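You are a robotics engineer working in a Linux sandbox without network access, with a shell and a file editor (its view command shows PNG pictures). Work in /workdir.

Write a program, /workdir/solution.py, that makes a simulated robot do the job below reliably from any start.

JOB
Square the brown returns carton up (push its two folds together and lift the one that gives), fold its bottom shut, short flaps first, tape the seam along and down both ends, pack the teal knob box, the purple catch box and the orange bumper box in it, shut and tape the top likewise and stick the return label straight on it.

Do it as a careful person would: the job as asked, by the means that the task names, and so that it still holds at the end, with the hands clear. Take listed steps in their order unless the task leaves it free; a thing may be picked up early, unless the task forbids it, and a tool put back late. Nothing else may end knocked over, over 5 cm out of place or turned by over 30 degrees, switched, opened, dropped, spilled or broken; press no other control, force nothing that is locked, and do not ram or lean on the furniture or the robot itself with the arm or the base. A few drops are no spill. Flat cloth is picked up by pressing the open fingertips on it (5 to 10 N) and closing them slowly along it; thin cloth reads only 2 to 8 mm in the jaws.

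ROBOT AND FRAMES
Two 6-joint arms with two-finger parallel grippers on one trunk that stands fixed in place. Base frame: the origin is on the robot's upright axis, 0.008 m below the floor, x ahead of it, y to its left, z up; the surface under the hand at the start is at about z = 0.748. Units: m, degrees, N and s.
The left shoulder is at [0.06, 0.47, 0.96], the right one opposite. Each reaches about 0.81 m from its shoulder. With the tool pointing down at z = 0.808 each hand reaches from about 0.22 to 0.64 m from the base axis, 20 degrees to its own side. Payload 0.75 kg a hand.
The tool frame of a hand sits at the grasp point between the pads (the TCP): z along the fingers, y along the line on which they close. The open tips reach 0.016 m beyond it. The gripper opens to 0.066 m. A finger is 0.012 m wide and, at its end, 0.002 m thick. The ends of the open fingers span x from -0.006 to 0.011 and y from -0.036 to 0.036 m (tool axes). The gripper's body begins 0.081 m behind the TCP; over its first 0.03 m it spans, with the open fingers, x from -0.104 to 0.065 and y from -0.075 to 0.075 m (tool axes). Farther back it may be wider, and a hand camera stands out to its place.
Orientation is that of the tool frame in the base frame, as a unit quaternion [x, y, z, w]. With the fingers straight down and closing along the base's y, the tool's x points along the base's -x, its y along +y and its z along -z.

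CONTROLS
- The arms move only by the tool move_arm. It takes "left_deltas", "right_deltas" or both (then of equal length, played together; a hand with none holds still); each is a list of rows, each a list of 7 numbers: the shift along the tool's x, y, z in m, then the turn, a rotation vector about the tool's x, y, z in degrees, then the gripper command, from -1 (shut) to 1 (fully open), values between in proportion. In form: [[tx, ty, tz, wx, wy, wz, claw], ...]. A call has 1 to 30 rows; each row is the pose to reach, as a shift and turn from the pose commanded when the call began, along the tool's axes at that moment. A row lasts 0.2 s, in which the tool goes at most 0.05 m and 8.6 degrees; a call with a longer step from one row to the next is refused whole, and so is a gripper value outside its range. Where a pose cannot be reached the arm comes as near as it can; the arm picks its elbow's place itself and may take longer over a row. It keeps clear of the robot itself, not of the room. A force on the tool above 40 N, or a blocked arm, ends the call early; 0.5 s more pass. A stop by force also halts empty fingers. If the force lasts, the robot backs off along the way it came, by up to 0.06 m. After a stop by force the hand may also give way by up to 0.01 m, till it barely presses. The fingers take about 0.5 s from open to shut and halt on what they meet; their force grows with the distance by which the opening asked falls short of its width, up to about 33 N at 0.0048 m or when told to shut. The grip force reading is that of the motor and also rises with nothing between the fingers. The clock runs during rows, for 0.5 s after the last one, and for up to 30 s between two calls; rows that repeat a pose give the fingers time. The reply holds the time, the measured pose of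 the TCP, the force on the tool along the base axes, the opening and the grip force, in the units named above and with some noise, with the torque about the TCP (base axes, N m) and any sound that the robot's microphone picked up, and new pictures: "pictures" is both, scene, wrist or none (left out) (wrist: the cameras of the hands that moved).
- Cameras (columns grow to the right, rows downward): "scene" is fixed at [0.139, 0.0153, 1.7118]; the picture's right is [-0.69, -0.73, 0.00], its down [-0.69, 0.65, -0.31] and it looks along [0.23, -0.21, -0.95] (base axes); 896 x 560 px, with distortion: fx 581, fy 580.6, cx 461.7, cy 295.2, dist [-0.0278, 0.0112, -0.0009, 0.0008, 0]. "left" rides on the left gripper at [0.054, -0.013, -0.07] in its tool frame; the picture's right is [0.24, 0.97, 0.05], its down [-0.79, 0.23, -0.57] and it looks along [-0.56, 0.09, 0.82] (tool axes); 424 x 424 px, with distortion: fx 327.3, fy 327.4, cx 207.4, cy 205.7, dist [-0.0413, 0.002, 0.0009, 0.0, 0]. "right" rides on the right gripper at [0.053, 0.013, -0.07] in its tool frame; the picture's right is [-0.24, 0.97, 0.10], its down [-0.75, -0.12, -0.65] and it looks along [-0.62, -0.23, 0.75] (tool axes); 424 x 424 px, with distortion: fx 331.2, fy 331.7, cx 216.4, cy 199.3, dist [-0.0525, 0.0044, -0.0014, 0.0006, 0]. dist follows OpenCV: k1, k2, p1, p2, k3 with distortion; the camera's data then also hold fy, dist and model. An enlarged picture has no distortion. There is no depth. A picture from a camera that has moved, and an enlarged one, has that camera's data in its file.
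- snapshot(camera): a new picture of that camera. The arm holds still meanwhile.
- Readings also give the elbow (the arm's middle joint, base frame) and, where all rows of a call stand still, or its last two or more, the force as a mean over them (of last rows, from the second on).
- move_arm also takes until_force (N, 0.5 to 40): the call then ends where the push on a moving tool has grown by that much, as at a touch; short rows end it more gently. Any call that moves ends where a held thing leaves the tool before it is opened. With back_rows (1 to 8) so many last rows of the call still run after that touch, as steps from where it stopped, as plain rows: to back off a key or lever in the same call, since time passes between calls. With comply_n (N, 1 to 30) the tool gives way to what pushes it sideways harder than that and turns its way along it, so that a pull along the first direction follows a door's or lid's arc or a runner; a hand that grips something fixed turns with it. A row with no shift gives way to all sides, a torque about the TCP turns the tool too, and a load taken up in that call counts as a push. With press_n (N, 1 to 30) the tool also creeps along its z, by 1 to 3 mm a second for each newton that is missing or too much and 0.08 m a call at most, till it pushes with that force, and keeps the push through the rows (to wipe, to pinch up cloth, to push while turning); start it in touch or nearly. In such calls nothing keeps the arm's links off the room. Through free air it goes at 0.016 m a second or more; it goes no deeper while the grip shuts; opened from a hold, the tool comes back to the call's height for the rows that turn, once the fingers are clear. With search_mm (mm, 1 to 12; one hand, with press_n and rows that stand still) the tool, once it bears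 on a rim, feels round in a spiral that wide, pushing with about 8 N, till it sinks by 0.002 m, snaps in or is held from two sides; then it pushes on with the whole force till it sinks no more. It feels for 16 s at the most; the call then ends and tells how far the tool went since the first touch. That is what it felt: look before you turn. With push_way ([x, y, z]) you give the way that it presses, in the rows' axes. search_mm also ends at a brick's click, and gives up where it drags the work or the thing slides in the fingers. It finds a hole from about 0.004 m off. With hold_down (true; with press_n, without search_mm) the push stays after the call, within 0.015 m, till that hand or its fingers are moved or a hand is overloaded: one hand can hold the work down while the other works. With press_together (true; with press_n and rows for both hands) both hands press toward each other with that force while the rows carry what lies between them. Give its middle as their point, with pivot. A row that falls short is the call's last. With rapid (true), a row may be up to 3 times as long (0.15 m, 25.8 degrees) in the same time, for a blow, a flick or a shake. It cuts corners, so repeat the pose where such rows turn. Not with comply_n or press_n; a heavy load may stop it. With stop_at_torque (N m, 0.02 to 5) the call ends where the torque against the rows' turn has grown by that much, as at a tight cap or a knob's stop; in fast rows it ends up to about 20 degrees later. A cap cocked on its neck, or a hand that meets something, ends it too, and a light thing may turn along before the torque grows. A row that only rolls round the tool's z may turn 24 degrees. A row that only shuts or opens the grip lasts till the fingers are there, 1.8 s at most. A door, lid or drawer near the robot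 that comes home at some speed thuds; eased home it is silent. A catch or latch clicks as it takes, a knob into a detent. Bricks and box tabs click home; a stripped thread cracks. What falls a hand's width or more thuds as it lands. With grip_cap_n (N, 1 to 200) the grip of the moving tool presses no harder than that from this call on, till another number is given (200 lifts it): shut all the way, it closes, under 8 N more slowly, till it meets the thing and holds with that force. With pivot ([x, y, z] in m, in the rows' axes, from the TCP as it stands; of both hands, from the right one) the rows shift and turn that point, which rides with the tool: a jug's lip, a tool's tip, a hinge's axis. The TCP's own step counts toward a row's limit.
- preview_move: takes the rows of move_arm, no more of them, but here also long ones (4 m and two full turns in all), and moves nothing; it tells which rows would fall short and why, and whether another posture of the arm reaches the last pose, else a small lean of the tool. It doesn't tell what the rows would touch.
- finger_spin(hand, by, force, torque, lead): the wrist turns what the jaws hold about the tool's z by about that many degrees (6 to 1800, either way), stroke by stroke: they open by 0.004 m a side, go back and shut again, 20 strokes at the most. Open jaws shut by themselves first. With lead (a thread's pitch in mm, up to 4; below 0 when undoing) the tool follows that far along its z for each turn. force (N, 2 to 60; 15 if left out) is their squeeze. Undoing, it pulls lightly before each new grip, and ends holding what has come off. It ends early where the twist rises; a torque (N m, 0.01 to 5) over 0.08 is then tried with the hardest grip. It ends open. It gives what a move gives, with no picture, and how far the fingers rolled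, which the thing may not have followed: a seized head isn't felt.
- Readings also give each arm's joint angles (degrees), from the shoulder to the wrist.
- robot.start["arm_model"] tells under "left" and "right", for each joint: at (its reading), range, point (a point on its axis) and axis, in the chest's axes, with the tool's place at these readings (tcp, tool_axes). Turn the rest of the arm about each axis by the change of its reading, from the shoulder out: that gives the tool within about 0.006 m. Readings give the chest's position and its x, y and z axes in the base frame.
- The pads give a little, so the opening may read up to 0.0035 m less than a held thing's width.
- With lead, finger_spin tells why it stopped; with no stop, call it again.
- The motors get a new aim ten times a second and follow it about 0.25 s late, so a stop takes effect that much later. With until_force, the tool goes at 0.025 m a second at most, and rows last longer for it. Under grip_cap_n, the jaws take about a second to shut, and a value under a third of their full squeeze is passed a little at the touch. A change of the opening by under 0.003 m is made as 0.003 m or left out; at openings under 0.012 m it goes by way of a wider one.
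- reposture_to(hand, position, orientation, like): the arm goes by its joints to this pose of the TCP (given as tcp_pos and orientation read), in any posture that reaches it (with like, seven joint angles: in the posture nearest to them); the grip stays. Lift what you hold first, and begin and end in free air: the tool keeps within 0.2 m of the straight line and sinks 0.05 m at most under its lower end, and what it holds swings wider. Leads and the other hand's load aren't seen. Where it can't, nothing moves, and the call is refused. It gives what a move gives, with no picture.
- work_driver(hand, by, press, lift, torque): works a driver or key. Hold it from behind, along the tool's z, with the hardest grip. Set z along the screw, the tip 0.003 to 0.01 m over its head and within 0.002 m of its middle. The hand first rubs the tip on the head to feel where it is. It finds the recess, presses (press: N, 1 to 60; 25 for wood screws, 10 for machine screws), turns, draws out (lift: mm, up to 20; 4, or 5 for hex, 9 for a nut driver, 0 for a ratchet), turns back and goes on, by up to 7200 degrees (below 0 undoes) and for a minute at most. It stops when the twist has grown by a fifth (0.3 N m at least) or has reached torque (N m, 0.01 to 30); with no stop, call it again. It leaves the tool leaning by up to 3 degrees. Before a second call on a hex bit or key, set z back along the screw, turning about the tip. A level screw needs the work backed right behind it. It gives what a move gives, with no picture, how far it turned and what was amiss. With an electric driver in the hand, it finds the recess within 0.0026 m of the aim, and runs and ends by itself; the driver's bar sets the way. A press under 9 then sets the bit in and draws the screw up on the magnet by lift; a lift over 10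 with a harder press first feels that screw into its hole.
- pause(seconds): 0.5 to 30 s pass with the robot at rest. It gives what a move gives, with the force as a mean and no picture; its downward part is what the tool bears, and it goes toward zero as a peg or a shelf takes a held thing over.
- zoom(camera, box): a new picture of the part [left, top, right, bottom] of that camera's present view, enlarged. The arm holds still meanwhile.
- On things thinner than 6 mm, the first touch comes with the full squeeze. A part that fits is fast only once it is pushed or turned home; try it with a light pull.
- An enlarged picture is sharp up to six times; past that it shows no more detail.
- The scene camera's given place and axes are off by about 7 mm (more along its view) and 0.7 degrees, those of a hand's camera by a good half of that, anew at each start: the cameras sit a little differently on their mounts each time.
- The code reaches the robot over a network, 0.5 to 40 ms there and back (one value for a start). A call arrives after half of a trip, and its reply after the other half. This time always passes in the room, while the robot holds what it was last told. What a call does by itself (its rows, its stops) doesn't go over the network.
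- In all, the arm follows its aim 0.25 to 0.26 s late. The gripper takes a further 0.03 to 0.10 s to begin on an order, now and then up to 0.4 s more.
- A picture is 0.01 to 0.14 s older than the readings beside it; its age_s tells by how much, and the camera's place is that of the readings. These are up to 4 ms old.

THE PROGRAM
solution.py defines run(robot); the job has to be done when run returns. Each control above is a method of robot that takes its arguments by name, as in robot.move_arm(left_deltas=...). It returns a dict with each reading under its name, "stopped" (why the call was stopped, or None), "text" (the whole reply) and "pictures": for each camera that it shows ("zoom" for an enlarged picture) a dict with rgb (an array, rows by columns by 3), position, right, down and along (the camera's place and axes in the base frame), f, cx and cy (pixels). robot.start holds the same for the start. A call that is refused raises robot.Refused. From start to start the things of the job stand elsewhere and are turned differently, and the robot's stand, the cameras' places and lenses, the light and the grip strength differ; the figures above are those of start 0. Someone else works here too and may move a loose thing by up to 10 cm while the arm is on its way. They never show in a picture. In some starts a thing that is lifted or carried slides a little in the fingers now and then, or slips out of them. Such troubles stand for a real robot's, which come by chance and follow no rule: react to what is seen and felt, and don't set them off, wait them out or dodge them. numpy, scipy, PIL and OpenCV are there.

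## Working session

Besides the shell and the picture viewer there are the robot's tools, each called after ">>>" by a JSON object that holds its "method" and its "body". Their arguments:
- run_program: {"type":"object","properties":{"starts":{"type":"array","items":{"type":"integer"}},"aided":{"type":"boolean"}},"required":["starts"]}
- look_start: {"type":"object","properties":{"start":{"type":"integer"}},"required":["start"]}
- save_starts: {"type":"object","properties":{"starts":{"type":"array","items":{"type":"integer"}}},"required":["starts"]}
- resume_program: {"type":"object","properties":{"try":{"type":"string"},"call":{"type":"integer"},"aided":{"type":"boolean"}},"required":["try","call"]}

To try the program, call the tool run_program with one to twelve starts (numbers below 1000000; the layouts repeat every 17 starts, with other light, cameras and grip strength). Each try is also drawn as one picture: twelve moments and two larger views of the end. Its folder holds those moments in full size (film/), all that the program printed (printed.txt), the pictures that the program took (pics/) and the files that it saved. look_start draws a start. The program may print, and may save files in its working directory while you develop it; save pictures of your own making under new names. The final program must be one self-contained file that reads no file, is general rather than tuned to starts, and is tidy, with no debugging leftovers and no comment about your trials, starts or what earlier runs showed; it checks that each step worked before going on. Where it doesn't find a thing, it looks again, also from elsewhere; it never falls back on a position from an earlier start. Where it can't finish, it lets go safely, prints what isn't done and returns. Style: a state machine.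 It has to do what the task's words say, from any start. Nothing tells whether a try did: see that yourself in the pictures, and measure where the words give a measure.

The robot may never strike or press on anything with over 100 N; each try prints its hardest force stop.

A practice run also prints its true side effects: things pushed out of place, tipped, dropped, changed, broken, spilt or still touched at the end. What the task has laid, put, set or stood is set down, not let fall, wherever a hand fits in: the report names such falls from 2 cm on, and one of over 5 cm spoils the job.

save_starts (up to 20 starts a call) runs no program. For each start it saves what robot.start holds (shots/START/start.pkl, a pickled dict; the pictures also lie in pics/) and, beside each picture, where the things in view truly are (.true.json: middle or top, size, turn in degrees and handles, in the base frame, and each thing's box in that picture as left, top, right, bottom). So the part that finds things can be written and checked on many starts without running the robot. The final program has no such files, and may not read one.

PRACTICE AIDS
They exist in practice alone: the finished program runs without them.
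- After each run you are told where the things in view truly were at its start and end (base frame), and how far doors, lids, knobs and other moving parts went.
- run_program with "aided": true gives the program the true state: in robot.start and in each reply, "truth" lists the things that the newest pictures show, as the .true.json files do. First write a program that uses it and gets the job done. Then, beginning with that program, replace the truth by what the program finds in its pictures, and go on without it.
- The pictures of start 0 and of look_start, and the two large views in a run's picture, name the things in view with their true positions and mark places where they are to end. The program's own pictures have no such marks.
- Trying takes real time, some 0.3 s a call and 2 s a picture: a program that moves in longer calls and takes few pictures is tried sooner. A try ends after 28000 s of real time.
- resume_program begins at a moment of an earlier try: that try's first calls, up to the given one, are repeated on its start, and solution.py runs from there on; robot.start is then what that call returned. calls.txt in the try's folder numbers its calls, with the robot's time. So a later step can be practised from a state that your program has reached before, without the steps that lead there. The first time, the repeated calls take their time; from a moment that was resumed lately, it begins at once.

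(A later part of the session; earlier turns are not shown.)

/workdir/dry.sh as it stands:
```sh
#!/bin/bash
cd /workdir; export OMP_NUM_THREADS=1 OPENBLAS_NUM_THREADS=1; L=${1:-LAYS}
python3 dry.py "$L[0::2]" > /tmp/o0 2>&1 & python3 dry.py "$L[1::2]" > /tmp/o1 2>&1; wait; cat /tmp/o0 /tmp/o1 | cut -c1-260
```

```bash
cd /workdir && cat src/p9_*.py src/p9b*.py src/p9c*.py src/q_run.py exp/dev.py
```

```text
# ---------------------------------------------------------------- taping

GUN_WEIGHT = 4.4
GUN_GRIP = vec(-0.044, -0.017, -0.014)  # where the fingertips take the handle
GUN_HANG = GUN_GRIP - (0.003, 0, 0)  # where they hold it once it hangs
GUN_CREEP = 0.007  # how far it has slid on in them by the time it is laid down
GUN_BALLS = np.array([(x, -0.017, 0, 0.02) for x in (-0.135, -0.1, -0.065, -0.03)]
                     + [(*(GUN_ROLL + 0.028 * heading(way)), 0.032) for way in range(0, 360, 72)]
                     + [(0.11, -0.033, 0, 0.022)] + [(*(GUN_ROLLER + z * Z), 0.015) for z in (-0.016, 0.016)])
WALL = END_FACE + ROLLER_RADIUS
TAPE_DOWN = 0.055

# Lifted by its handle, the gun swings in the fingers until the handle meets the hand's camera.
GUN_IN_HAND = aim(0, 51).T
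HELD_GUN = Cargo(GUN, 2 * GUN_HANDLE.half[1], GUN_WEIGHT, np.c_[(GUN_BALLS[:, :3] - GUN_HANG) @ GUN_IN_HAND.T, GUN_BALLS[:, 3]],
                 -GUN_IN_HAND @ GUN_HANG, GUN_IN_HAND @ (GUN_ROLLER - GUN_HANG), GUN_IN_HAND[:, 2])

# A stroke of the roller has stations (along, up, lean) on the way in, on the carton and on the
# way out, the force with which it bears (along, up) and the rips that are heard if the tape takes.
Stroke = namedtuple("Stroke", "way_in run way_out force rips")
UP_FAR_END = Stroke([(WALL + 0.035, -0.03, 0), (WALL + 0.02, -TAPE_DOWN, 0)],
                    [(WALL - 0.012, -TAPE_DOWN, 0), (WALL - 0.012, 0.006, 3)], [(WALL - 0.005, 0.032, 6)], (-6, 0), 2)
FAR_SEAM = Stroke([(0.1, 0.032, 8)], [(0.1, ROLLER_RADIUS, 8), (0.025, ROLLER_RADIUS, 8)], [(0.025, 0.03, 8)], (0, -8), 2)
NEAR_SEAM = Stroke([(0.025, 0.03, 40)], [(0.03, ROLLER_RADIUS, 40), (-0.105, ROLLER_RADIUS, 52)],
                   [(-0.112, 0.022, 56)], (0, -7), 5)
DOWN_NEAR_END = Stroke([(-WALL - 0.012, 0.015, 56), (-WALL - 0.012, -0.01, 58)], [(-WALL, -0.01, 58), (-WALL, -TAPE_DOWN - 0.005, 58)],
                       [(-WALL - 0.02, -TAPE_DOWN, 56), (-WALL - 0.02, 0.02, 48), (-WALL, 0.06, 35)], (7.5, 0), 1)
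FIRST_HALF, SECOND_HALF = (UP_FAR_END, FAR_SEAM), (NEAR_SEAM, DOWN_NEAR_END)


def roller_at(carton, along, up, lean):
    """The hand's waypoint with the roller's axis at a place on the carton and the gun leaning back."""
    nose = sin(lean) * carton.along - cos(lean) * Z
    axes = np.column_stack([nose, np.cross(nose, carton.across), -carton.across]) @ GUN_IN_HAND.T
    return Waypoint(carton.top(along, 0, up) - axes @ HELD_GUN.nose, axes, SHUT, bend=1 if lean < 25 else -1)


def roller_path(carton, strokes):
    return [roller_at(carton, *station) for stroke in strokes for station in stroke.way_in + stroke.run + stroke.way_out]


def flap_hold_path(carton, pitch):
    """The open left fingertips come down on both long flaps and press them shut."""
    axes = aim(carton.yaw - 12, pitch)
    return [Waypoint(carton.top(-0.07, 0, up), axes, claw, -press * Z) for up, claw, press in
            ((0.1, OPEN, 0), (0.045, OPEN, 0), (0.025, 0.6, 5), (0.004, 0.5, 13))]


def side_hold_path(carton, pitch):
    """The left fingertips press on the carton's top beside the seam."""
    down = Waypoint(carton.top(-0.01, 0.055, 0.002), aim(carton.yaw - 50, pitch, 90), SHUT, -13 * Z)
    return [moved(down, 0.06 * Z + 0.02 * carton.across), moved(down, 0.01 * Z), down]


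def best_left_hold(mover, carton, make):
    return easiest((make(carton, pitch) for pitch in (45, 38, 32)), lambda path: mover.ease(LEFT, path, (FLAT, CARTON)))


def work_spot(bench, posture):
    """The carton in its next posture, at the place where setting it down and taping it are easiest."""
    mover = bench.mover

    def rate(carton):
        eases = [bench.room([carton.footprint], (GUN, LABEL, GUIDE)) / 0.02, (carton.params[0] - bench.edge - 0.085) / 0.04,
                 max(bench.room([carton.footprint], BOXES) / 0.01, 0.5),
                 best_left_hold(mover, carton, flap_hold_path)[1],
                 best_left_hold(mover, carton, side_hold_path)[1]]
        mover.arms[RIGHT].cargo = HELD_GUN
        eases += [mover.ease(RIGHT, roller_path(carton, strip), (CARTON, *BOXES)) for strip in (FIRST_HALF, SECOND_HALF)]
        mover.arms[RIGHT].cargo = EMPTY
        SPOT(carton.params[:3], np.round(eases, 1).tolist())
        return min(eases) + 0.1 * np.mean(np.minimum(eases, 1))

    spots = [(SHOULDER[RIGHT] + reach * heading(way), way - 80)
             for reach in np.arange(0.395, 0.55, 0.015) for way in range(30, 56, 3)]
    goals = [Carton(posture, vec(*spot[:2], yaw, bench.table, 90, 0, 0, 0, 0)) for spot, yaw in spots]
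    ratings = {goal: rate(goal) for goal in goals}
    best, best_ease = None, -np.inf
    for goal in sorted(goals, key=ratings.get, reverse=True):
        if best_ease < min(ratings[goal], 0.6):
            ease = min(ratings[goal], best_pinch(mover, bench.things[CARTON], goal, BOXES)[1])
            best, best_ease = max((best, best_ease), (goal, ease), key=lambda pair: pair[1])
    LOG("spot ease", best_ease, ratings[best])
    return best


def gun_path(mover, params):
    """From above the gun's handle down to the grip on it."""
    origin, axes = pose_of(params)
    grips = [Waypoint(origin + axes @ GUN_GRIP + GUN_HALF_THICKNESS * Z, aim(params[2], pitch), 0.5) for pitch in (55, 62, 70)]
    return easiest(([moved(grip, 0.1 * Z), moved(grip, 0.04 * Z), grip] for grip in grips),
                   lambda path: mover.ease(RIGHT, path, (GUN, TABLE, CARTON)))[0]


def grip_gun(bench):
    mover = bench.mover
    mover.go(0.07, 2, **bench.approach(GUN, lambda: {RIGHT: gun_path(mover, bench.things[GUN].params)}))
    mover.grip(RIGHT, SHUT, 4, grip_cap_n=200)


def lay_gun(bench, params):
    mover = bench.mover
    mover.arms[RIGHT].cargo = EMPTY
    path = gun_path(mover, slid(params, -GUN_CREEP * heading(params[2])))
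    mover.arms[RIGHT].cargo = HELD_GUN
    lowering = [moved(path[-1], up * Z)._replace(claw=SHUT) for up in (0.06, 0.01, 0)]
    mover.travel(right=lowering)
    mover.go(0.07, 2, right=lowering)
    mover.arms[RIGHT].cargo, bench.things[GUN].params = EMPTY, params
    bench.note(GUN)
    mover.grip(RIGHT, path[-1].claw)
    mover.go(right=path[::-1])


def roll(bench, stroke):
    """Runs the roller through a stroke; returns how often the tape was heard coming off."""
    mover, carton = bench.mover, bench.things[CARTON]
    force = stroke.force[0] * carton.along + stroke.force[1] * Z
    way_in, run, way_out = ([roller_at(carton, *station) for station in part] for part in stroke[:3])
    mover.sounds.clear()
    mover.go(0.06, 0, right=way_in + run[:1])
    off = mover.bear(RIGHT, force, 3 if force[2] else 0)
    LOG("off", off, mover.opening(RIGHT))
    mover.go(0.015, 1, right=[moved(run[1], off)._replace(force=force)])
    TRACE(mover, bench, True, carton.top())
    mover.check_hold(RIGHT)
    mover.go(0.06, 0, right=[moved(waypoint, off) for waypoint in way_out])
    return mover.sounds.count("rip")


def tape_seam(bench, strokes):
    """Makes the strokes while the left hand holds the carton; each one that takes is struck off their list."""
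    mover = bench.mover
    mover.travel(right=roller_path(bench.things[CARTON], strokes[:1]))
    hold_path = flap_hold_path if strokes[0] in FIRST_HALF else side_hold_path
    hold = bench.approach(CARTON, lambda: {LEFT: best_left_hold(mover, bench.things[CARTON], hold_path)[0]})[LEFT]
    mover.go(0.05, 2, left=hold)
    require(mover.error(LEFT)[2] < 0.008, "the long flaps do not go down")
    bench.note(CARTON, bench.things[CARTON].with_flaps(LONG_FLAPS, 90))
    bench.glance(CARTON, [])
    carton = bench.things[CARTON]
    for stroke in strokes.copy():
        if stroke is NEAR_SEAM and hold_path is flap_hold_path:
            lifted, hold = moved(hold[-1], 0.04 * Z), best_left_hold(mover, carton, side_hold_path)[0]
            mover.go(0.08, left=[lifted, *hold])
            mover.change_wrist(RIGHT, roller_path(carton, SECOND_HALF))
        rips = roll(bench, stroke)
        LOG("rips", rips)
        if stroke is FAR_SEAM:
            bench.note(CARTON, Carton(carton.posture, carton.params, taped=rips > 0))
        require(rips >= stroke.rips, "the tape has not taken")
        strokes.pop(0)
    mover.go(0.08, left=hold[::-1])
# ---------------------------------------------------------------- the label

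LABEL_GRIP = vec(-0.046, 0.026, 0)  # from its middle: the corner that overhangs the feeder


def label_pick_path(params):
    origin, axes = pose_of(params)
    grip = Waypoint(origin + axes @ LABEL_GRIP + LABEL_HEIGHT * Z, aim(params[2] - 50, 25, 90), -0.2)
    back = -0.03 * heading(params[2] - 50)
    return [moved(grip, 1.5 * back + 0.08 * Z), moved(grip, back), grip]


def take_label(bench):
    mover = bench.mover
    mover.go(0.05, 2, **bench.approach(LABEL, lambda: {LEFT: label_pick_path(bench.things[LABEL].params)}))
    mover.grip(LEFT, SHUT, 3, grip_cap_n=200)
    mover.shift(0.035, left=0.1 * Z - 0.025 * heading(bench.things[LABEL].params[2]))
    mover.arms[LEFT].cargo = Cargo(LABEL, 0, 0, np.array([(-0.02, -0.02, 0.05, 0.06)]))
    TRACE(mover, bench, True, mover.arms[LEFT].pose[0])


def stick_label(bench):
    mover = bench.mover

    def plan():
        carton = bench.things[CARTON]
        low = Waypoint(carton.top(-0.046, 0.051, 0.022), aim(carton.yaw - 50, 0, 90), SHUT)
        press = Waypoint(carton.top(0.04, 0.025), aim(carton.yaw + 110, 50), -0.5, -6 * Z)
        return {LEFT: [moved(low, 0.1 * Z), low], RIGHT: [moved(press, 0.1 * Z - 0.1 * carton.across), moved(press, 0.03 * Z), press]}

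    paths = bench.approach(CARTON, plan)
    carton = bench.things[CARTON]
    for hand in HANDS:
        mover.go(0.05, 2, **{hand: paths[hand]})
        TRACE(mover, bench, True, carton.top())
    mover.grip(LEFT, -0.5)
    mover.arms[LEFT].cargo = EMPTY
    mover.shift(0.04, left=-0.04 * heading(carton.yaw - 50))
    mover.shift(left=0.08 * Z + 0.08 * carton.across, right=0.03 * Z)
    TRACE(mover, bench, True, carton.top())


# ---------------------------------------------------------------- the job

MOST_SETBACKS = 4  # in one state before the job is given up


class State(enum.Enum):
    SURVEY = enum.auto()
    MAKE_ROOM = enum.auto()
    OPEN_UP = enum.auto()
    SQUARE = enum.auto()
    SET_IN_PLACE = enum.auto()
    FOLD_SHORT = enum.auto()
    FOLD_LONG = enum.auto()
    TAKE_GUN = enum.auto()
    TAPE = enum.auto()
    RETURN_GUN = enum.auto()
    TURN_OVER = enum.auto()
    PACK = enum.auto()
    TAKE_LABEL = enum.auto()
    STICK_LABEL = enum.auto()
    RUB_LABEL = enum.auto()
    RECOVER = enum.auto()
    WITHDRAW = enum.auto()
    DONE = enum.auto()


class Job:
    """The state machine. Each state has a method of its name that returns the next state.

    A state that finds that its step has not worked raises Setback; it is then begun anew by way of RECOVER.
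    """

    def __init__(self, robot):
        self.mover = Mover(robot)
        self.bench = Bench(self.mover)
        self.to_do = ["squaring up", "bottom", *BOXES, "top", LABEL]
        self.strokes = []  # of the tape gun, still to be made on this seam
        self.gun_home = None
        self.interrupted = State.SURVEY
        self.setbacks = Counter()

    @property
    def carton(self):
        return self.bench.things[CARTON]

    def holds(self, name):
        return any(arm.cargo.name == name for arm in self.mover.arms.values())

    def set_back(self, state, trouble):
        """Counts a setback; after too many in one step, the job is wound up."""
        print(f"Setback in {state.name}: {trouble}")
        if state is not State.RECOVER:
            self.interrupted = state
        step = self.interrupted, len(self.to_do)
        self.setbacks[step] += 1
        if self.setbacks[step] > MOST_SETBACKS:
            if self.interrupted is State.WITHDRAW:
                return State.DONE
            self.interrupted = State.WITHDRAW
        return State.RECOVER

    def survey(self):
        for hand in HANDS:
            self.mover.anchor(hand)
        self.bench.survey()
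        LOG("edge", self.bench.edge)
        return State.MAKE_ROOM

    def make_room(self):
        bench = self.bench
        goal = place_to_open(bench)
        LOG("drag", (goal - bench.things[FLAT].params)[:2])
        clear_boxes(bench, [placed(slab, *pose_of(goal)) for slab in (SHEET, LEFT_OF_SHEET)])
        if np.linalg.norm(goal - bench.things[FLAT].params) > 0.01:
            drag_flat(bench, goal)
        return State.OPEN_UP

    def open_up(self):
        pop_open(self.bench)
        return State.SQUARE

    def square(self):
        overfold(self.bench)
        require(abs(self.carton.corner - 90) < 10, "the carton is not square")
        self.to_do.remove("squaring up")
        return State.SET_IN_PLACE

    def set_in_place(self):
        goal = work_spot(self.bench, UPRIGHT if self.carton.posture == UPRIGHT else BOTTOM_UP)
        LOG("spot", goal.params[:4])
        clear_boxes(self.bench, [goal.footprint])
        carry_by_flap(self.bench, goal)
        require(alike(self.carton.params, goal.params), "the carton is not where it was to stand")
        return State.PACK if self.to_do[0] in BOXES else State.FOLD_SHORT

    def fold_short(self):
        for side in SHORT_FLAPS:
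            if self.carton.flaps[side] < HALF_FOLDED:
                fold_flap(self.bench, side)
            if self.carton.flaps[side] < FOLDED:
                crease_flap(self.bench, side)
        self.bench.look(CARTON, step_back=True, flaps=SHORT_FLAPS)
        require(self.carton.flaps[SHORT_FLAPS].min() >= FOLDED, "a short flap has sprung back")
        return State.FOLD_LONG

    def fold_long(self):
        for side in LONG_FLAPS:
            if self.carton.flaps[side] < HALF_FOLDED:
                fold_flap(self.bench, side)
        self.bench.look(CARTON, step_back=True, flaps=LONG_FLAPS)
        require(self.carton.flaps[LONG_FLAPS].min() >= HALF_FOLDED, "a long flap has sprung back")
        self.strokes = [*FIRST_HALF, *SECOND_HALF]
        return State.TAKE_GUN

    def take_gun(self):
        if not self.holds(GUN):
            grip_gun(self.bench)
            if self.gun_home is None:
                self.gun_home = self.bench.things[GUN].params
            self.bench.lift(RIGHT, HELD_GUN, 0.06)
        return State.TAPE if self.strokes else State.RETURN_GUN

    def tape(self):
        if not self.holds(GUN):
            return State.TAKE_GUN
        tape_seam(self.bench, self.strokes)
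        return State.RETURN_GUN

    def return_gun(self):
        if self.holds(GUN):
            lay_gun(self.bench, self.gun_home)
        if not alike(self.bench.look(GUN, [RIGHT]).params, self.gun_home, 1.8):
            return State.TAKE_GUN
        self.gun_home = None
        return State.TURN_OVER if self.to_do.pop(0) == "bottom" else State.TAKE_LABEL

    def turn_over(self):
        if self.carton.posture != UPRIGHT:
            goal, ease = turning_spot(self.bench)
            LOG("spot turn", goal.params[:4], ease)
            clear_boxes(self.bench, turning_room(self.carton, goal))
            turn_over(self.bench, goal)
        return State.SET_IN_PLACE

    def pack(self):
        pack_box(self.bench, self.bench.things[self.to_do[0]])
        self.to_do.pop(0)
        return State.PACK if self.to_do[0] in BOXES else State.FOLD_SHORT

    def take_label(self):
        if not self.holds(LABEL):
            take_label(self.bench)
        return State.STICK_LABEL

    def stick_label(self):
        stick_label(self.bench)
        return State.RUB_LABEL

    def rub_label(self):
        self.to_do.remove(LABEL)
        return State.WITHDRAW

    def recover(self):
        self.bench.free_hands()
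        for hand, arm in self.mover.arms.items():
            if arm.cargo.name in BOXES:
                put_box_back(self.bench, hand)
        if self.interrupted is not State.WITHDRAW:
            self.bench.find_carton()
        if self.interrupted in (State.OPEN_UP, State.SQUARE):
            return State.OPEN_UP if CARTON in self.bench.things else State.MAKE_ROOM
        return self.interrupted

    def withdraw(self):
        if self.holds(GUN):
            lay_gun(self.bench, self.gun_home)
        for hand, arm in self.mover.arms.items():
            if arm.cargo is not EMPTY:
                self.mover.let_down([hand])
                self.bench.free_hands()
        self.bench.park()
        return State.DONE


def run(robot):
    job, state = Job(robot), State.SURVEY
    setbacks = Counter()
    while state is not State.DONE:
        try:
            state = getattr(job, state.name.lower())()
        except (Setback, robot.Refused) as trouble:
            state = job.set_back(state, trouble)
    if job.to_do:
        print("Not done:", ", ".join(job.to_do))
def run(robot):
    robot = Spy(robot)
    if STATE: tag, job = RESTORE(robot); state = State[tag]
    else: job, state = Job(robot), State.SURVEY
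    while True:
        SAVE(state.name, job)
        if state.name in (STOP, 'DONE'): break
        try:
            state = getattr(job, state.name.lower())()
        except Exception as e:
            LOG('FAIL', '<'.join(f.name for f in traceback.extract_tb(e.__traceback__)[:0:-1] if f.name not in ('play', '_play2', 'require')), repr(e)[:150]); job.bench.eyes.scene(vec(0.42, -0.15, 0.8), 0.4); LOG('T')
            if not isinstance(e, (Setback, robot.Refused)): LOG(traceback.format_exc()[-400:]); break
            state = job.set_back(state, e)
def print(*a): LOG('PRINT', *a)
```

```bash
cd /workdir && cat src/harness.py dry.py sim.py; cat src/p5*.py | head -200
```

```text
# ======== DEV HARNESS
import pickle, time, json, traceback, base64, zlib, io
np.set_printoptions(precision=3, suppress=True, linewidth=220)
_log = open('log.txt', 'w'); _T = {'t': 0, 'n': 0, 'truth': {}, 'views': 0, 'w0': time.time()}
def LOG(*a):
    _log.write(f"[{_T['n']} {_T['t']:.0f}] " + ' '.join(f'{x:.3g}' if isinstance(x, (float, np.floating)) else '(' + ' '.join(f'{v:.3f}' if abs(v) < 2 and v else f'{v:.0f}' for v in x.ravel()) + ')' if isinstance(x, np.ndarray) else str(x) for x in a) + (TELL(a) if a[0] in ('carton', 'find', 'T') else '') + '\n'); _log.flush()
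def TELL(a):
    T = _T['truth']; o = []
    if a[0] == 'find':
        t = T.get({FLAT: 'c', GUN: 'red tape gun'}.get(a[1], a[1]))
        return f" | {t['centre']} {t['yaw']}" if t else ''
    for k, t in T.items():
        if 'now' in t and k[:2] == 'c ' and abs(t['now']) > 1.5 and 'back wall' not in k and 'right wall' not in k: o.append(''.join(w[0] for w in k.split()[1:3]).upper() + f"={t['now']:.0f}")
        elif k == 'c': o.append(f"{t['centre']} y{t['yaw']} t{t['tilt']}")
    return ' | ' + ' '.join(sorted(o)) if o else ''
def TRACE(mover, bench, shot=False, at=None):
    e = [((mover.true_pose(h)[0] - mover.arms[h].pose[0]) * 1000).round() + 0.0 for h in HANDS]
    if shot: bench.eyes.scene((mover.true_pose(LEFT)[0] + mover.true_pose(RIGHT)[0]) / 2 if at is None else at, 0.25)
    LOG('T' if shot else 't', *[str(x.astype(int).tolist()).replace(' ','') for x in e])
class Spy:
    def __init__(s, r):
        s._r = r; s.Refused = r.Refused; s.start = r.start; s.note(r.start)
    def note(s, r):
        _T['t'] = r.get('time_s', _T['t'])
        if r.get('truth'): _T['truth'] = {**_T['truth'], **{t['name'].replace('brown returns carton', 'c').strip(): t for t in r['truth']}}
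        if 'left_tcp_pos' in r:
            with open('readings.txt', 'a') as f: f.write(json.dumps([_T['n']] + [r.get(h + k) for h in HANDS for k in ('_tcp_pos', '_force', '_gripper_width')], default=list) + '\n')
        ex = {k: v for k, v in r.items() if not k.startswith(('left_', 'right_', 'chest')) and 'allow' not in k and 'taken' not in k and 'times;' not in k and k not in ('text', 'pictures', 'truth', 'time_s', 'arm_model', 'stops so far') and v is not None}
        if ex: LOG('  !!', ex)
        return r
    def __getattr__(s, name):
        def call(**k):
            _T['n'] += 1
            if name in ('move_arm', 'pause'): _T['truth'] = {}
            return s.note(getattr(s._r, name)(**k))
        return call
def DUMP(tag, views, **extra):
    out = []
    for v in views:
        d = dict(v.__dict__); d['fields'] = {}; d['rgb'] = cv2.imencode('.png', v.rgb)[1]; out.append(d)
    if 'others' in extra: extra['others'] = [tuple(s) for s in extra['others']]
    pickle.dump((out, extra), open(f"look_{_T['n']:03d}_{tag}.pkl", 'wb'))
_view = Eyes.view
def _view2(s, *a):
    v = _view(s, *a); v.truth = _T['truth']; return v
Eyes.view = _view2
class _P(pickle.Pickler):
    def persistent_id(s, o):
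        if isinstance(o, Spy): return ('robot',)
        if o is EMPTY: return ('g', 'EMPTY')
        if isinstance(o, type) and globals().get(o.__name__) is o: return ('g', o.__name__)
        if isinstance(o, Thing): return ('thing', o.name, o.params)
        if isinstance(o, np.ndarray) and o.dtype == np.uint8: return ('img', o.shape)
class _U(pickle.Unpickler):
    def persistent_load(s, k):
        if k[0] == 'robot': return s.robot
        if k[0] == 'g': return globals()[k[1]]
        if k[0] == 'img': return np.zeros(k[1], np.uint8)
        t = things_of_the_job()[k[1]]; t.params = k[2]; return t
def SAVE(tag, obj):
    with open(f"state_{_T['n']:03d}.pkl", 'wb') as f: _P(f).dump((_T['n'], tag, obj))
    LOG('==== STATE', tag)
def RESTORE(robot):
    u = _U(io.BytesIO(zlib.decompress(base64.b64decode(STATE)))); u.robot = robot; _T['n'], tag, obj = u.load(); return tag, obj
def SPOT(*a): pass
_play = Mover.play
def _play2(s, steps, *a, **k):
    _play(s, steps, *a, **k)
    if 'left_moment' in s.reading:
        with open('kp.txt', 'a') as f:
            for h in steps:
                p, ax = s.arms[h].sent; qr = s.read_joints(h)
                f.write(json.dumps([h, nearest(inverse(h, p + TIPS_PAST_TCP * ax[:, 2], ax), qr), qr, s.reading[h + '_force'], s.reading[h + '_moment'], _T['n']], default=list) + '\n')
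Mover.play = _play2
# dry.py k0 step [STOP]: kinematic dry run of the whole job
exec(open('/workdir/sim.py').read())
import traceback
S={}; W={}; IM=[]
def SPOT(*a): S[tuple(a[0])]=a[1]
def LOG(*a):
    if a[0]=='spot': print('    spot',a[1][:3],S[tuple(a[1][:3])])
    elif a[0]=='shift': print('    shift',a[1][:4],a[2][:3],round(a[3],1),a[4][0])
    elif a[0]=='drag' and a[1].any(): print('   ',*a)
def sighted_grip(b,g): return g
_go=Mover.go
def go(m,speed=0.12,hold=1,**P):
    for h,p in P.items():
        ig=(FLAT,TABLE,CARTON,'unknown')+{'TAKE_GUN':(GUN,),'RETURN_GUN':(GUN,),'TAKE_LABEL':(LABEL,),'PACK':BOXES,'MAKE_ROOM':BOXES,'SET_IN_PLACE':BOXES}.get(state.name,())
        e=m.ease(h,p,ig)
        if e<W.get(h,(0.25,))[0]: W[h]=(e,why(m,h,p,ig))
    _go(m,speed,hold,**P)
Mover.go=go
for k in (eval(sys.argv[1]) if len(sys.argv)>1 else LAYS):
    b=bench(k); job=Job.__new__(Job); job.__init__(Fake()); job.mover,job.bench=b.mover,b; r=b.mover.robot; state=State.MAKE_ROOM; print('LAYOUT',k); W.clear(); t0=time.time()
    try:
        while state!=State.DONE:
            t=time.time(); new=getattr(job,state.name.lower())()
            r.warn+=[w[1] for w in W.values()]; W.clear()
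            if r.warn or time.time()-t>15: print('   ',state.name,r.warn,round(time.time()-t)); r.warn=[]
            state=new
    except Exception as e: print('    FAIL',state.name,r.warn,' < '.join(f.name+':'+str(f.lineno) for f in traceback.extract_tb(e.__traceback__)[:0:-1]),repr(e))
    IM.append(plot(b,title=f'{k} {state.name}'))
    cv2.imwrite(f'v/lay{k}.png',IM[-1])
    print('    robot s',round(r.t),'cpu',round(time.time()-t0))
# offline kinematic stand-in: sim.bench(k) gives a Bench for layout k whose looks change nothing
exec(open('/workdir/off.py').read())
def DUMP(*a,**k): pass
def TRACE(*a,**k): pass
def SAVE(*a): pass
class Fake:
    Refused=type('Refused',(Exception,),{})
    def __init__(s):
        s.q={h:vec(-20*MIRROR[h][0],-35,125,0,80,0) for h in HANDS}; s.pose={h:forward(h,s.q[h]) for h in HANDS}; s.pose={h:(p-0.016*R[:,2],R) for h,(p,R) in s.pose.items()}; s.w={h:0.066 for h in HANDS}; s.t=0; s.warn=[]; s.mover=None; s.q3=180
        s.start=dict(s.read(),pictures=pickle.load(open('/workdir/shots/0/start.pkl','rb'))['pictures'])
    def read(s):
        r={'stopped':None,'heard':'rip, rip, rip, rip, rip'}
        for h,(p,R) in s.pose.items(): r.update({h+'_tcp_pos':p,h+'_orientation':Rotation.from_matrix(R).as_quat(),h+'_gripper_width':s.w[h],h+'_joint angles':np.insert(s.q[h]*MIRROR[h],2,0)})
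        return r
    def reposture_to(s,**k): return s.read()
    def pause(s,seconds): s.t+=seconds; return s.read()
    def move_arm(s,**k):
        for h in HANDS:
            p0,R0=s.pose[h]
            for row in k.get(h+'_deltas',[]):
                n=len(k[h+'_deltas']); p,R=p0+R0@row[:3],R0@to_matrix(row[3:6]); pp,RR=s.pose[h]
                if np.linalg.norm(p-pp)>0.05 or angle_between(R,RR)>8.6: s.warn.append(f'ROW {h} {np.linalg.norm(p-pp):.3f} {angle_between(R,RR):.1f}')
                s.pose[h]=p,R; s.w[h]=0.033*(row[6]+1); q=s.q[h]=nearest(inverse(h,p+0.016*R[:,2],R),s.q[h]); s.warn+=['LIMIT']*int(abs(q[3:]).max()>175.3 and 'LIMIT' not in s.warn); s.q3=min(s.q3,q[2])
        s.t+=0.5+0.2*n; g=s.mover.clearance(LEFT,s.mover.arms[LEFT].q,ignore=s.mover.obstacles)
        if g<0.005: s.warn.append(f'ARMS {g:.3f}')
        return s.read()
EDGE={0:.2,1:.28,2:.22,3:.19,4:.196,5:.252,6:.184,7:.308,9:.19,10:.328,12:.256,15:.224}
def bench(k):
    L=pickle.load(open(f'/workdir/cache/lay{k}.pkl','rb')); r=Fake(); m=r.mover=Mover(r)
    for h in HANDS: m.anchor(h)
    b=Bench(m); g=globals(); g['table_height']=lambda P:L[FLAT][3]; g['table_edge']=lambda *a:L.get('edge') or EDGE[k]
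    def find(t,*a):
        if t.params is None: t.params=L[t.name]
        return True
    Mover.holding=lambda *a:True; Thing.find=find; Carton.sighted=lambda c,*a,**k:(c,1); Mover.error=lambda *a:NOUGHT
    Eyes.wrist=Eyes.scene=Eyes.calibrate=lambda *a:None
    b.survey(); return b
LAYS=[k for k in range(17) if os.path.exists(f'/workdir/cache/lay{k}.pkl')]
def why(m,h,path,ignore=()):
    q=m.arms[h].postures(path); C,r=m.arms[h].balls(q,max(w.claw for w in path))
    G={n:min(((distance_to(s,C)-r).min(),np.unravel_index((distance_to(s,C)-r).argmin(),C.shape[:2])) for s in S) for n,S in m.obstacles.items() if n not in ignore}; n=min(G,key=G.get)
    M=np.minimum(q-JOINT_LOW,JOINT_HIGH-q); i,j=np.unravel_index(M.argmin(),M.shape)
    return f"{h[0]}: q3 {q[:,2].min():.0f} q{j+1}={q[i,j]:.0f}@{i} {n[:5]} {G[n][0]*1000:.0f}@{G[n][1][0]}b{G[n][1][1]}"+(' WIND' if abs(np.diff(q,axis=0)).max(initial=0)>120 else '')
Mover.closing_in=lambda m:0
def plot(b,extra=(),title=''):
    im=np.full((330,600,3),255,np.uint8); px=lambda p:np.c_[(0.45-np.array(p)[...,1])*500,(0.8-np.array(p)[...,0])*500].astype(np.int32)
    def poly(s,c):
        P=s.centre+np.array(list(itertools.product((-1,1),repeat=3)))*s.half@s.axes.T; cv2.polylines(im,[cv2.convexHull(px(P))],True,c,1,cv2.LINE_AA)
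    for n,S in b.mover.obstacles.items():
        for s in S: poly(s,{TEAL:(160,160,0),PURPLE:(200,0,160),ORANGE:(0,130,255),'unknown':(200,200,200),GUN:(0,0,200)}.get(n,(0,0,0)))
    for s in extra: poly(s,(0,180,0))
    cv2.polylines(im,[px(b.own_area[:,0])],True,(255,120,120),1); cv2.polylines(im,[px([(b.edge,-1),(b.edge,1)])],False,(0,80,120),1); cv2.putText(im,title,(5,20),0,0.6,(0,0,0)); return im
def state(path):
    import io
    class U(pickle.Unpickler):
        def persistent_load(s,k):
            if k[0]=='robot': return None
            if k[0]=='g': return globals()[k[1]]
            if k[0]=='img': return np.zeros(k[1],np.uint8)
            t=things_of_the_job()[k[1]]; t.params=k[2]; return t
    return U(open(path,'rb')).load()[2]
# ---------------------------------------------------------------- the things of the job
# A thing's parameters begin with x, y, yaw and the height of what it rests on.

BOARD = 0.0035
HALF_LENGTH, HALF_WIDTH, HALF_HEIGHT = 0.11, 0.075, 0.0507  # of the carton, between its creases
FLAP = 0.075
FOLD_HEIGHT = 0.0087  # of the flat carton's upper crease

LABEL_HALF, LABEL_HEIGHT = vec(0.057, 0.038, 0.0002), 0.075
FEEDER = Slab(vec(0.0295, 0, 0.0372), np.eye(3), vec(0.0545, 0.06, 0.0372))  # from under the label's middle
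LEAFLET = Slab(turn(1, -62) @ vec(0.1485, 0, -0.001), turn(1, -62), vec(0.1485, 0.21, 0.001))  # from its foot

# The tape gun's frame: x runs to its nose and z along its roller.
GUN_HALF_THICKNESS = 0.029
GUN_HANDLE = Slab(vec(-0.093, -0.017, 0), np.eye(3), vec(0.06, 0.011, 0.015))
GUN_ROLL, GUN_ROLLER = vec(0.036, 0.009, 0), vec(0.141, -0.051, 0)
ROLL_RADIUS, ROLLER_RADIUS = 0.054, 0.012


def pose_of(params):
    return params[[0, 1, 3]], turn(2, params[2])


def flat_shape():
    """The flat carton, from the middle of its lower long wall."""
    left, slit, right = -HALF_LENGTH, 2 * HALF_WIDTH - HALF_LENGTH, 2 * HALF_WIDTH + HALF_LENGTH
    low, high, edge = 2 * BOARD, FOLD_HEIGHT + BOARD, HALF_HEIGHT + FLAP
    lines = [((left, -HALF_HEIGHT, low), (left, HALF_HEIGHT, low), 10), ((right, -edge, high), (right, edge, high), 22)]
    for side in (-1, 1):
        lines += [((slit, side * edge, high), (right, side * edge, high), 18),
                  ((left, side * edge, BOARD), (slit, side * edge, BOARD), 10),
                  ((left, side * HALF_HEIGHT, BOARD), (left, side * edge, BOARD), 6),
                  ((slit, side * HALF_HEIGHT, high), (slit, side * edge, high), 10),
                  ((slit - BOARD, side * HALF_HEIGHT, high), (slit - BOARD, side * edge, high), 10)]
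    body = Slab(vec(HALF_WIDTH, 0, 0), np.eye(3), vec(HALF_WIDTH + HALF_LENGTH, edge, BOARD))
    return assemble([line_outline(vec(*a), vec(*b), n) for a, b, n in lines] + [solid(body)])


def feeder_shape():
    label = Slab(LABEL_HEIGHT * Z, np.eye(3), LABEL_HALF)
    return assemble([sheet_outline(label, (20, 14)), slab_outline(FEEDER, (8, 8, 5))])


def gun_shape():
    parts = [slab_outline(GUN_HANDLE, (16, 3, 4))]
    for side in (-Z, Z):
        parts += [ring_outline(GUN_ROLL + 0.024 * side, ROLL_RADIUS, 36),
                  ring_outline(GUN_ROLL + 0.0255 * side, 0.038, 28),
                  ring_outline(GUN_ROLLER + 0.026 * side, ROLLER_RADIUS, 16)]
    for centre, radius, half in ((GUN_ROLL, ROLL_RADIUS, 0.024), (GUN_ROLLER, ROLLER_RADIUS, 0.026)):
        parts += [solid(Slab(centre, turn(2, angle), vec(0.96 * radius, 0.255 * radius, half)))
                  for angle in range(0, 180, 30)]
    return assemble(parts)


GUN_SHAPE = gun_shape()


def rigid(shape):
    return lambda params: assemble([shape], *pose_of(params))


def scaled_box(size):
    """The model of a small box, whose fifth parameter scales its usual size."""
    return lambda params: assemble([slab_outline(Slab(size * params[4] / 2 * Z, np.eye(3), size * params[4] / 2),
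                                                 (8, 5, 3))], *pose_of(params))


def tint(rgb, hue):
    """From 0 to 1, how strongly pixels have a hue, given by its middle and width."""
    hsv = cv2.cvtColor(rgb.astype(np.float32), cv2.COLOR_RGB2HSV)
    return np.exp(-(wrap(hsv[..., 0] - hue[0]) / hue[1]) ** 4) * hsv[..., 1] ** 3 * (hsv[..., 2] > 40)


def colour_patches(rgb, hue, allowed):
    """Masks round the middles of the three clearest box-sized patches of a hue."""
    colour = cv2.morphologyEx(tint(rgb, hue) * allowed, cv2.MORPH_CLOSE, np.ones((15, 15)))
    colour = cv2.GaussianBlur(colour, None, 8) - cv2.GaussianBlur(colour, None, 16)
    peaks = np.argsort(-colour * (colour == cv2.dilate(colour, np.ones((21, 21)))), axis=None)[:3]
    rows, columns = np.indices(colour.shape)
    return [np.hypot(rows - row, columns - column) < 7 for row, column in zip(*np.unravel_index(peaks, colour.shape))]


class Thing:
    """Something on the table: its model, where it was last seen and how it is found.

    `top` is the height of its plainest edges, `yaws` the ways it may be turned, `hue` its
    colour if it is told by that, and `least_x` the least x at which it is looked for.
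    """

    def __init__(self, name, model, top, yaws, hue=None, least_x=0.17):
        self.name, self.model, self.top, self.yaws, self.hue, self.least_x = name, model, top, yaws, hue, least_x
        self.params = None

    @property
    def pose(self):
        return pose_of(self.params)

    @property
    def outline(self):
        return self.model(self.params)

    @property
    def slabs(self):
        return self.outline.slabs

    def guesses(self, views, table, others):
        """Likely parameters, from sliding the outline over the whole table at each yaw."""
        plan = plan_view(views, table + self.top)
        field = cv2.resize(edge_field(plan, 1), None, fx=0.5, fy=0.5, interpolation=cv2.INTER_AREA)
        spots = level_grid(PLAN_LOW - 0.0015, (1, 1), table, 0.003)[:field.shape[0], :field.shape[1]]
        allowed, scale = spots[..., 0] > self.least_x, 1
        for slab in others:
            allowed &= distance_to(slab, spots) > 0.008
        if self.params is not None:
            allowed &= np.linalg.norm(spots - self.pose[0], axis=2) < 0.3
            scale = self.params[4]
        areas = colour_patches(plan.rgb[::2, ::2], self.hue, allowed) if self.hue else [allowed]
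        peaks = []
        for yaw in self.yaws:
            outline = self.model(vec(0, 0, yaw, 0, scale))
            level = (abs(outline.points[:, 2] - self.top) < 0.012) & (abs(outline.tangents[:, 2]) < 0.95)
            reach = math.ceil(abs(outline.points[level, :2]).max() / 0.003)
            down, across, _ = outline.tangents[level].T
            kernel = np.zeros((2 * reach + 1, 2 * reach + 1, 2), np.float32)
            rows, columns = (outline.points[level, :2] / 0.003 + reach).round().astype(int).T
            kernel[rows, columns] = np.c_[across ** 2 - down ** 2, 2 * across * down]
            scores = sum(cv2.filter2D(field[..., i], -1, kernel[..., i]) for i in (0, 1))
            for area in areas:
                best = np.unravel_index(np.where(area, scores, -np.inf).argmax(), scores.shape)
                peaks.append((scores[best], vec(*spots[best][:2], yaw, table, scale)))
        guesses = []
        for _, guess in sorted(peaks, key=lambda peak: -peak[0]):
            if all(np.linalg.norm((guess - other)[:3] / (0.015, 0.015, 8)) > 1 for other in guesses):
                guesses.append(guess)
        return guesses[:4]

    def find(self, views, table, others):
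        """Updates the parameters from the views; tells how well they show the thing (0: not at all)."""
        fitter = Fitter(self.model, views, others)
        leeway = vec(0.01, 0.01, 4, 0, 0.05 if self.hue and self.params is None else 0)
        enough = 0.42 if self.hue else 0.24
        fit = None if self.params is None else fitter.refine(self.params, leeway)
        if fit is None or fitter.support(fit) < 1.4 * enough:
            fits = [fitter.locate([guess], leeway, 0.02) for guess in self.guesses(views, table, others)]
            fit = max(fits + [fit] * (fit is not None), key=fitter.support)
        LOG("find", self.name, fit, fitter.support(fit))
        if fitter.support(fit) < enough:
            return 0
        self.params = fit
        return fitter.support(fit)


FLAT, GUN, LABEL, GUIDE = "flat carton", "tape gun", "return label", "leaflet"
TEAL, PURPLE, ORANGE = BOXES = ("teal knob box", "purple catch box", "orange bumper box")


def things_of_the_job():
    return {thing.name: thing for thing in (
        Thing(FLAT, rigid(flat_shape()), 0.008, np.arange(-135, -44, 1.2)),
        Thing(GUN, rigid(assemble([GUN_SHAPE], GUN_HALF_THICKNESS * Z)), 0.052, range(-90, 91, 2)),
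        Thing(LABEL, rigid(feeder_shape()), LABEL_HEIGHT, range(-60, 61, 3)),
        Thing(GUIDE, rigid(sheet_outline(LEAFLET, (12, 40))), 0.002, np.arange(-25, 26, 1.2), least_x=0.45),
        Thing(TEAL, scaled_box(vec(0.09, 0.052, 0.036)), 0.036, range(0, 180, 5), (178, 24)),
        Thing(PURPLE, scaled_box(vec(0.1, 0.05, 0.034)), 0.034, range(0, 180, 5), (278, 36)),
        Thing(ORANGE, scaled_box(vec(0.08, 0.045, 0.03)), 0.03, range(0, 180, 5), (27, 18)))}


def table_height(points):
    """The height under which most features lie on the table, the flat carton or the label."""
    heights = np.arange(0.72, 0.765, 0.0005)
    counts = [np.exp(-((points[:, 2] - level - heights[:, None]) / 0.002) ** 2).sum(1)
              for level in (0, FOLD_HEIGHT + BOARD, LABEL_HEIGHT)]
    return heights[np.sqrt(counts).sum(0).argmax()]


def table_edge(views, table, slabs):
    """The x of the table's near edge ahead of the right arm: the farthest strong line across."""
    plan = plan_view(views, table)
    tone = cv2.GaussianBlur(np.log(plan.rgb.astype(np.float32) + 25), None, 1.5)
    shown = cv2.erode(plan.rgb.max(2), np.ones((15, 15)))
    contrasts = []
    for slant in np.arange(-0.2, 0.2, 0.01):
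        lines = level_grid((0.16, -0.5), (0.42, 0.3), table, 0.004)
        lines[..., 0] += slant * (lines[..., 1] + 0.15)
        bare = (sample(shown, plan.project(lines)) > 0) & np.all([distance_to(s, lines) > 0.02 for s in slabs], axis=0)
        step = sample(tone, plan.project(lines + 0.004 * X)) - sample(tone, plan.project(lines - 0.004 * X))
        contrasts.append((np.minimum(np.linalg.norm(step, axis=2), 0.6) * bare).sum(1) / (bare.sum(1) + 30))
    contrast = np.max(contrasts, axis=0)
    return 0.16 + 0.004 * np.flatnonzero(contrast >= 0.75 * contrast.max())[-1]
```

```bash
cd /workdir; (time ./dry.sh '[1,7,6,5,10,15]') 2>&1 | grep -v "robot s"
```

```text
LAYOUT 1
    shift oran [-0.09  0.06  0.  ] 0.6 ('right', (0, 55, 0))
    spot [  0.403  -0.046 -29.   ] [1.5, 0.9, 0.5, 0.9, 1.0, 1.0, 1.0]
    shift oran [ -0.075   0.09  -90.   ] 0.3 ('left', (0, 90, 0))
    FAIL FOLD_SHORT [] travel:344 < approach:270 < fold_flap:330 < fold_short:99 Setback("a place is beyond the right arm's reach")
LAYOUT 6
    drag [-0.03  -0.005]
    spot [  0.334  -0.165 -32.   ] [3.5, 1.6, 2.1, 1.0, 1.0, 1.0, 1.0]
    TAPE ['ARMS 0.001', 'ARMS 0.002', 'ARMS 0.003', 'ARMS 0.003'] 1
    FAIL RETURN_GUN [] go:216 < go:17 < lay_gun:112 < return_gun:131 Setback("a move is beyond the right arm's reach")
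LAYOUT 10
    drag [-0.069 -0.012]
    shift teal [-0.    0.03  0.  ] 0.7 ('left', (0, 90, 0))
    spot [  0.39   -0.203 -41.   ] [7.6, -0.6, 8.6, 0.8, -0.6, 1.0, 1.0]
    SET_IN_PLACE ['r: q3 49 q3=49@5 shoul 79@0b11'] 4
    FAIL TAPE [] go:216 < go:17 < tape_seam:145 < tape:126 Setback("a move is beyond the left arm's reach")
LAYOUT 7
    drag [-0.01   0.028]
    shift teal [-0.03   0.045 60.   ] 0.6 ('left', (0, 90, 0))
    shift purp [ 0.015  0.    30.   ] 0.9 ('left', (180, 70, 0))
    spot [  0.435  -0.095 -35.   ] [5.7, 1.0, 2.4, 0.9, 0.9, 1.0, 1.0]
    FAIL FOLD_SHORT [] travel:344 < approach:270 < fold_flap:330 < fold_short:99 Setback("a place is beyond the right arm's reach")
LAYOUT 5
    drag [-0.043  0.025]
    OPEN_UP ['l: q3 48 q2=66@0 teal  -3@0b11'] 0
    spot [  0.365  -0.196 -38.   ] [5.5, 0.7, 0.5, 1.0, 1.0, 1.0, 1.0]
    shift teal [  0.045   0.    -30.   ] 0.8 ('left', (0, 70, 0))
    shift teal [-0.  0.  0.] -9 None
    FAIL TURN_OVER [] shift_box:79 < clear_boxes:96 < turn_over:141 Setback('there is no free spot for the teal knob box')
LAYOUT 15
    drag [-0.015 -0.003]
    shift teal [0.03 0.03 0.  ] 0.0 ('right', (0, 90, 0))
    OPEN_UP ['l: q3 68 q2=55@2 teal  -10@1b2'] 0
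    SQUARE ['l: q3 71 q2=52@0 teal  -8@0b2'] 0
    spot [  0.354  -0.206 -38.   ] [2.3, 1.1, 0.5, 1.0, 1.0, 1.0, 1.0]
    shift teal [  0.045  -0.015 -30.   ] 0.1 ('right', (0, 55, 0))
    FAIL SET_IN_PLACE [] go:216 < go:17 < carry_by_flap:185 < set_in_place:92 Setback("a move is beyond the right arm's reach")

real	0m37.626s
user	1m0.290s
sys	0m0.338s
```

```bash
cd /workdir && python3 -c "
import cv2,numpy as np
I=[cv2.imread(f'v/lay{k}.png') for k in (1,7,5,10,15,6)]
cv2.imwrite('v/a.jpg',np.vstack([np.hstack(I[i:i+2]) for i in (0,2,4)]))"
```

```text
(no output)
```

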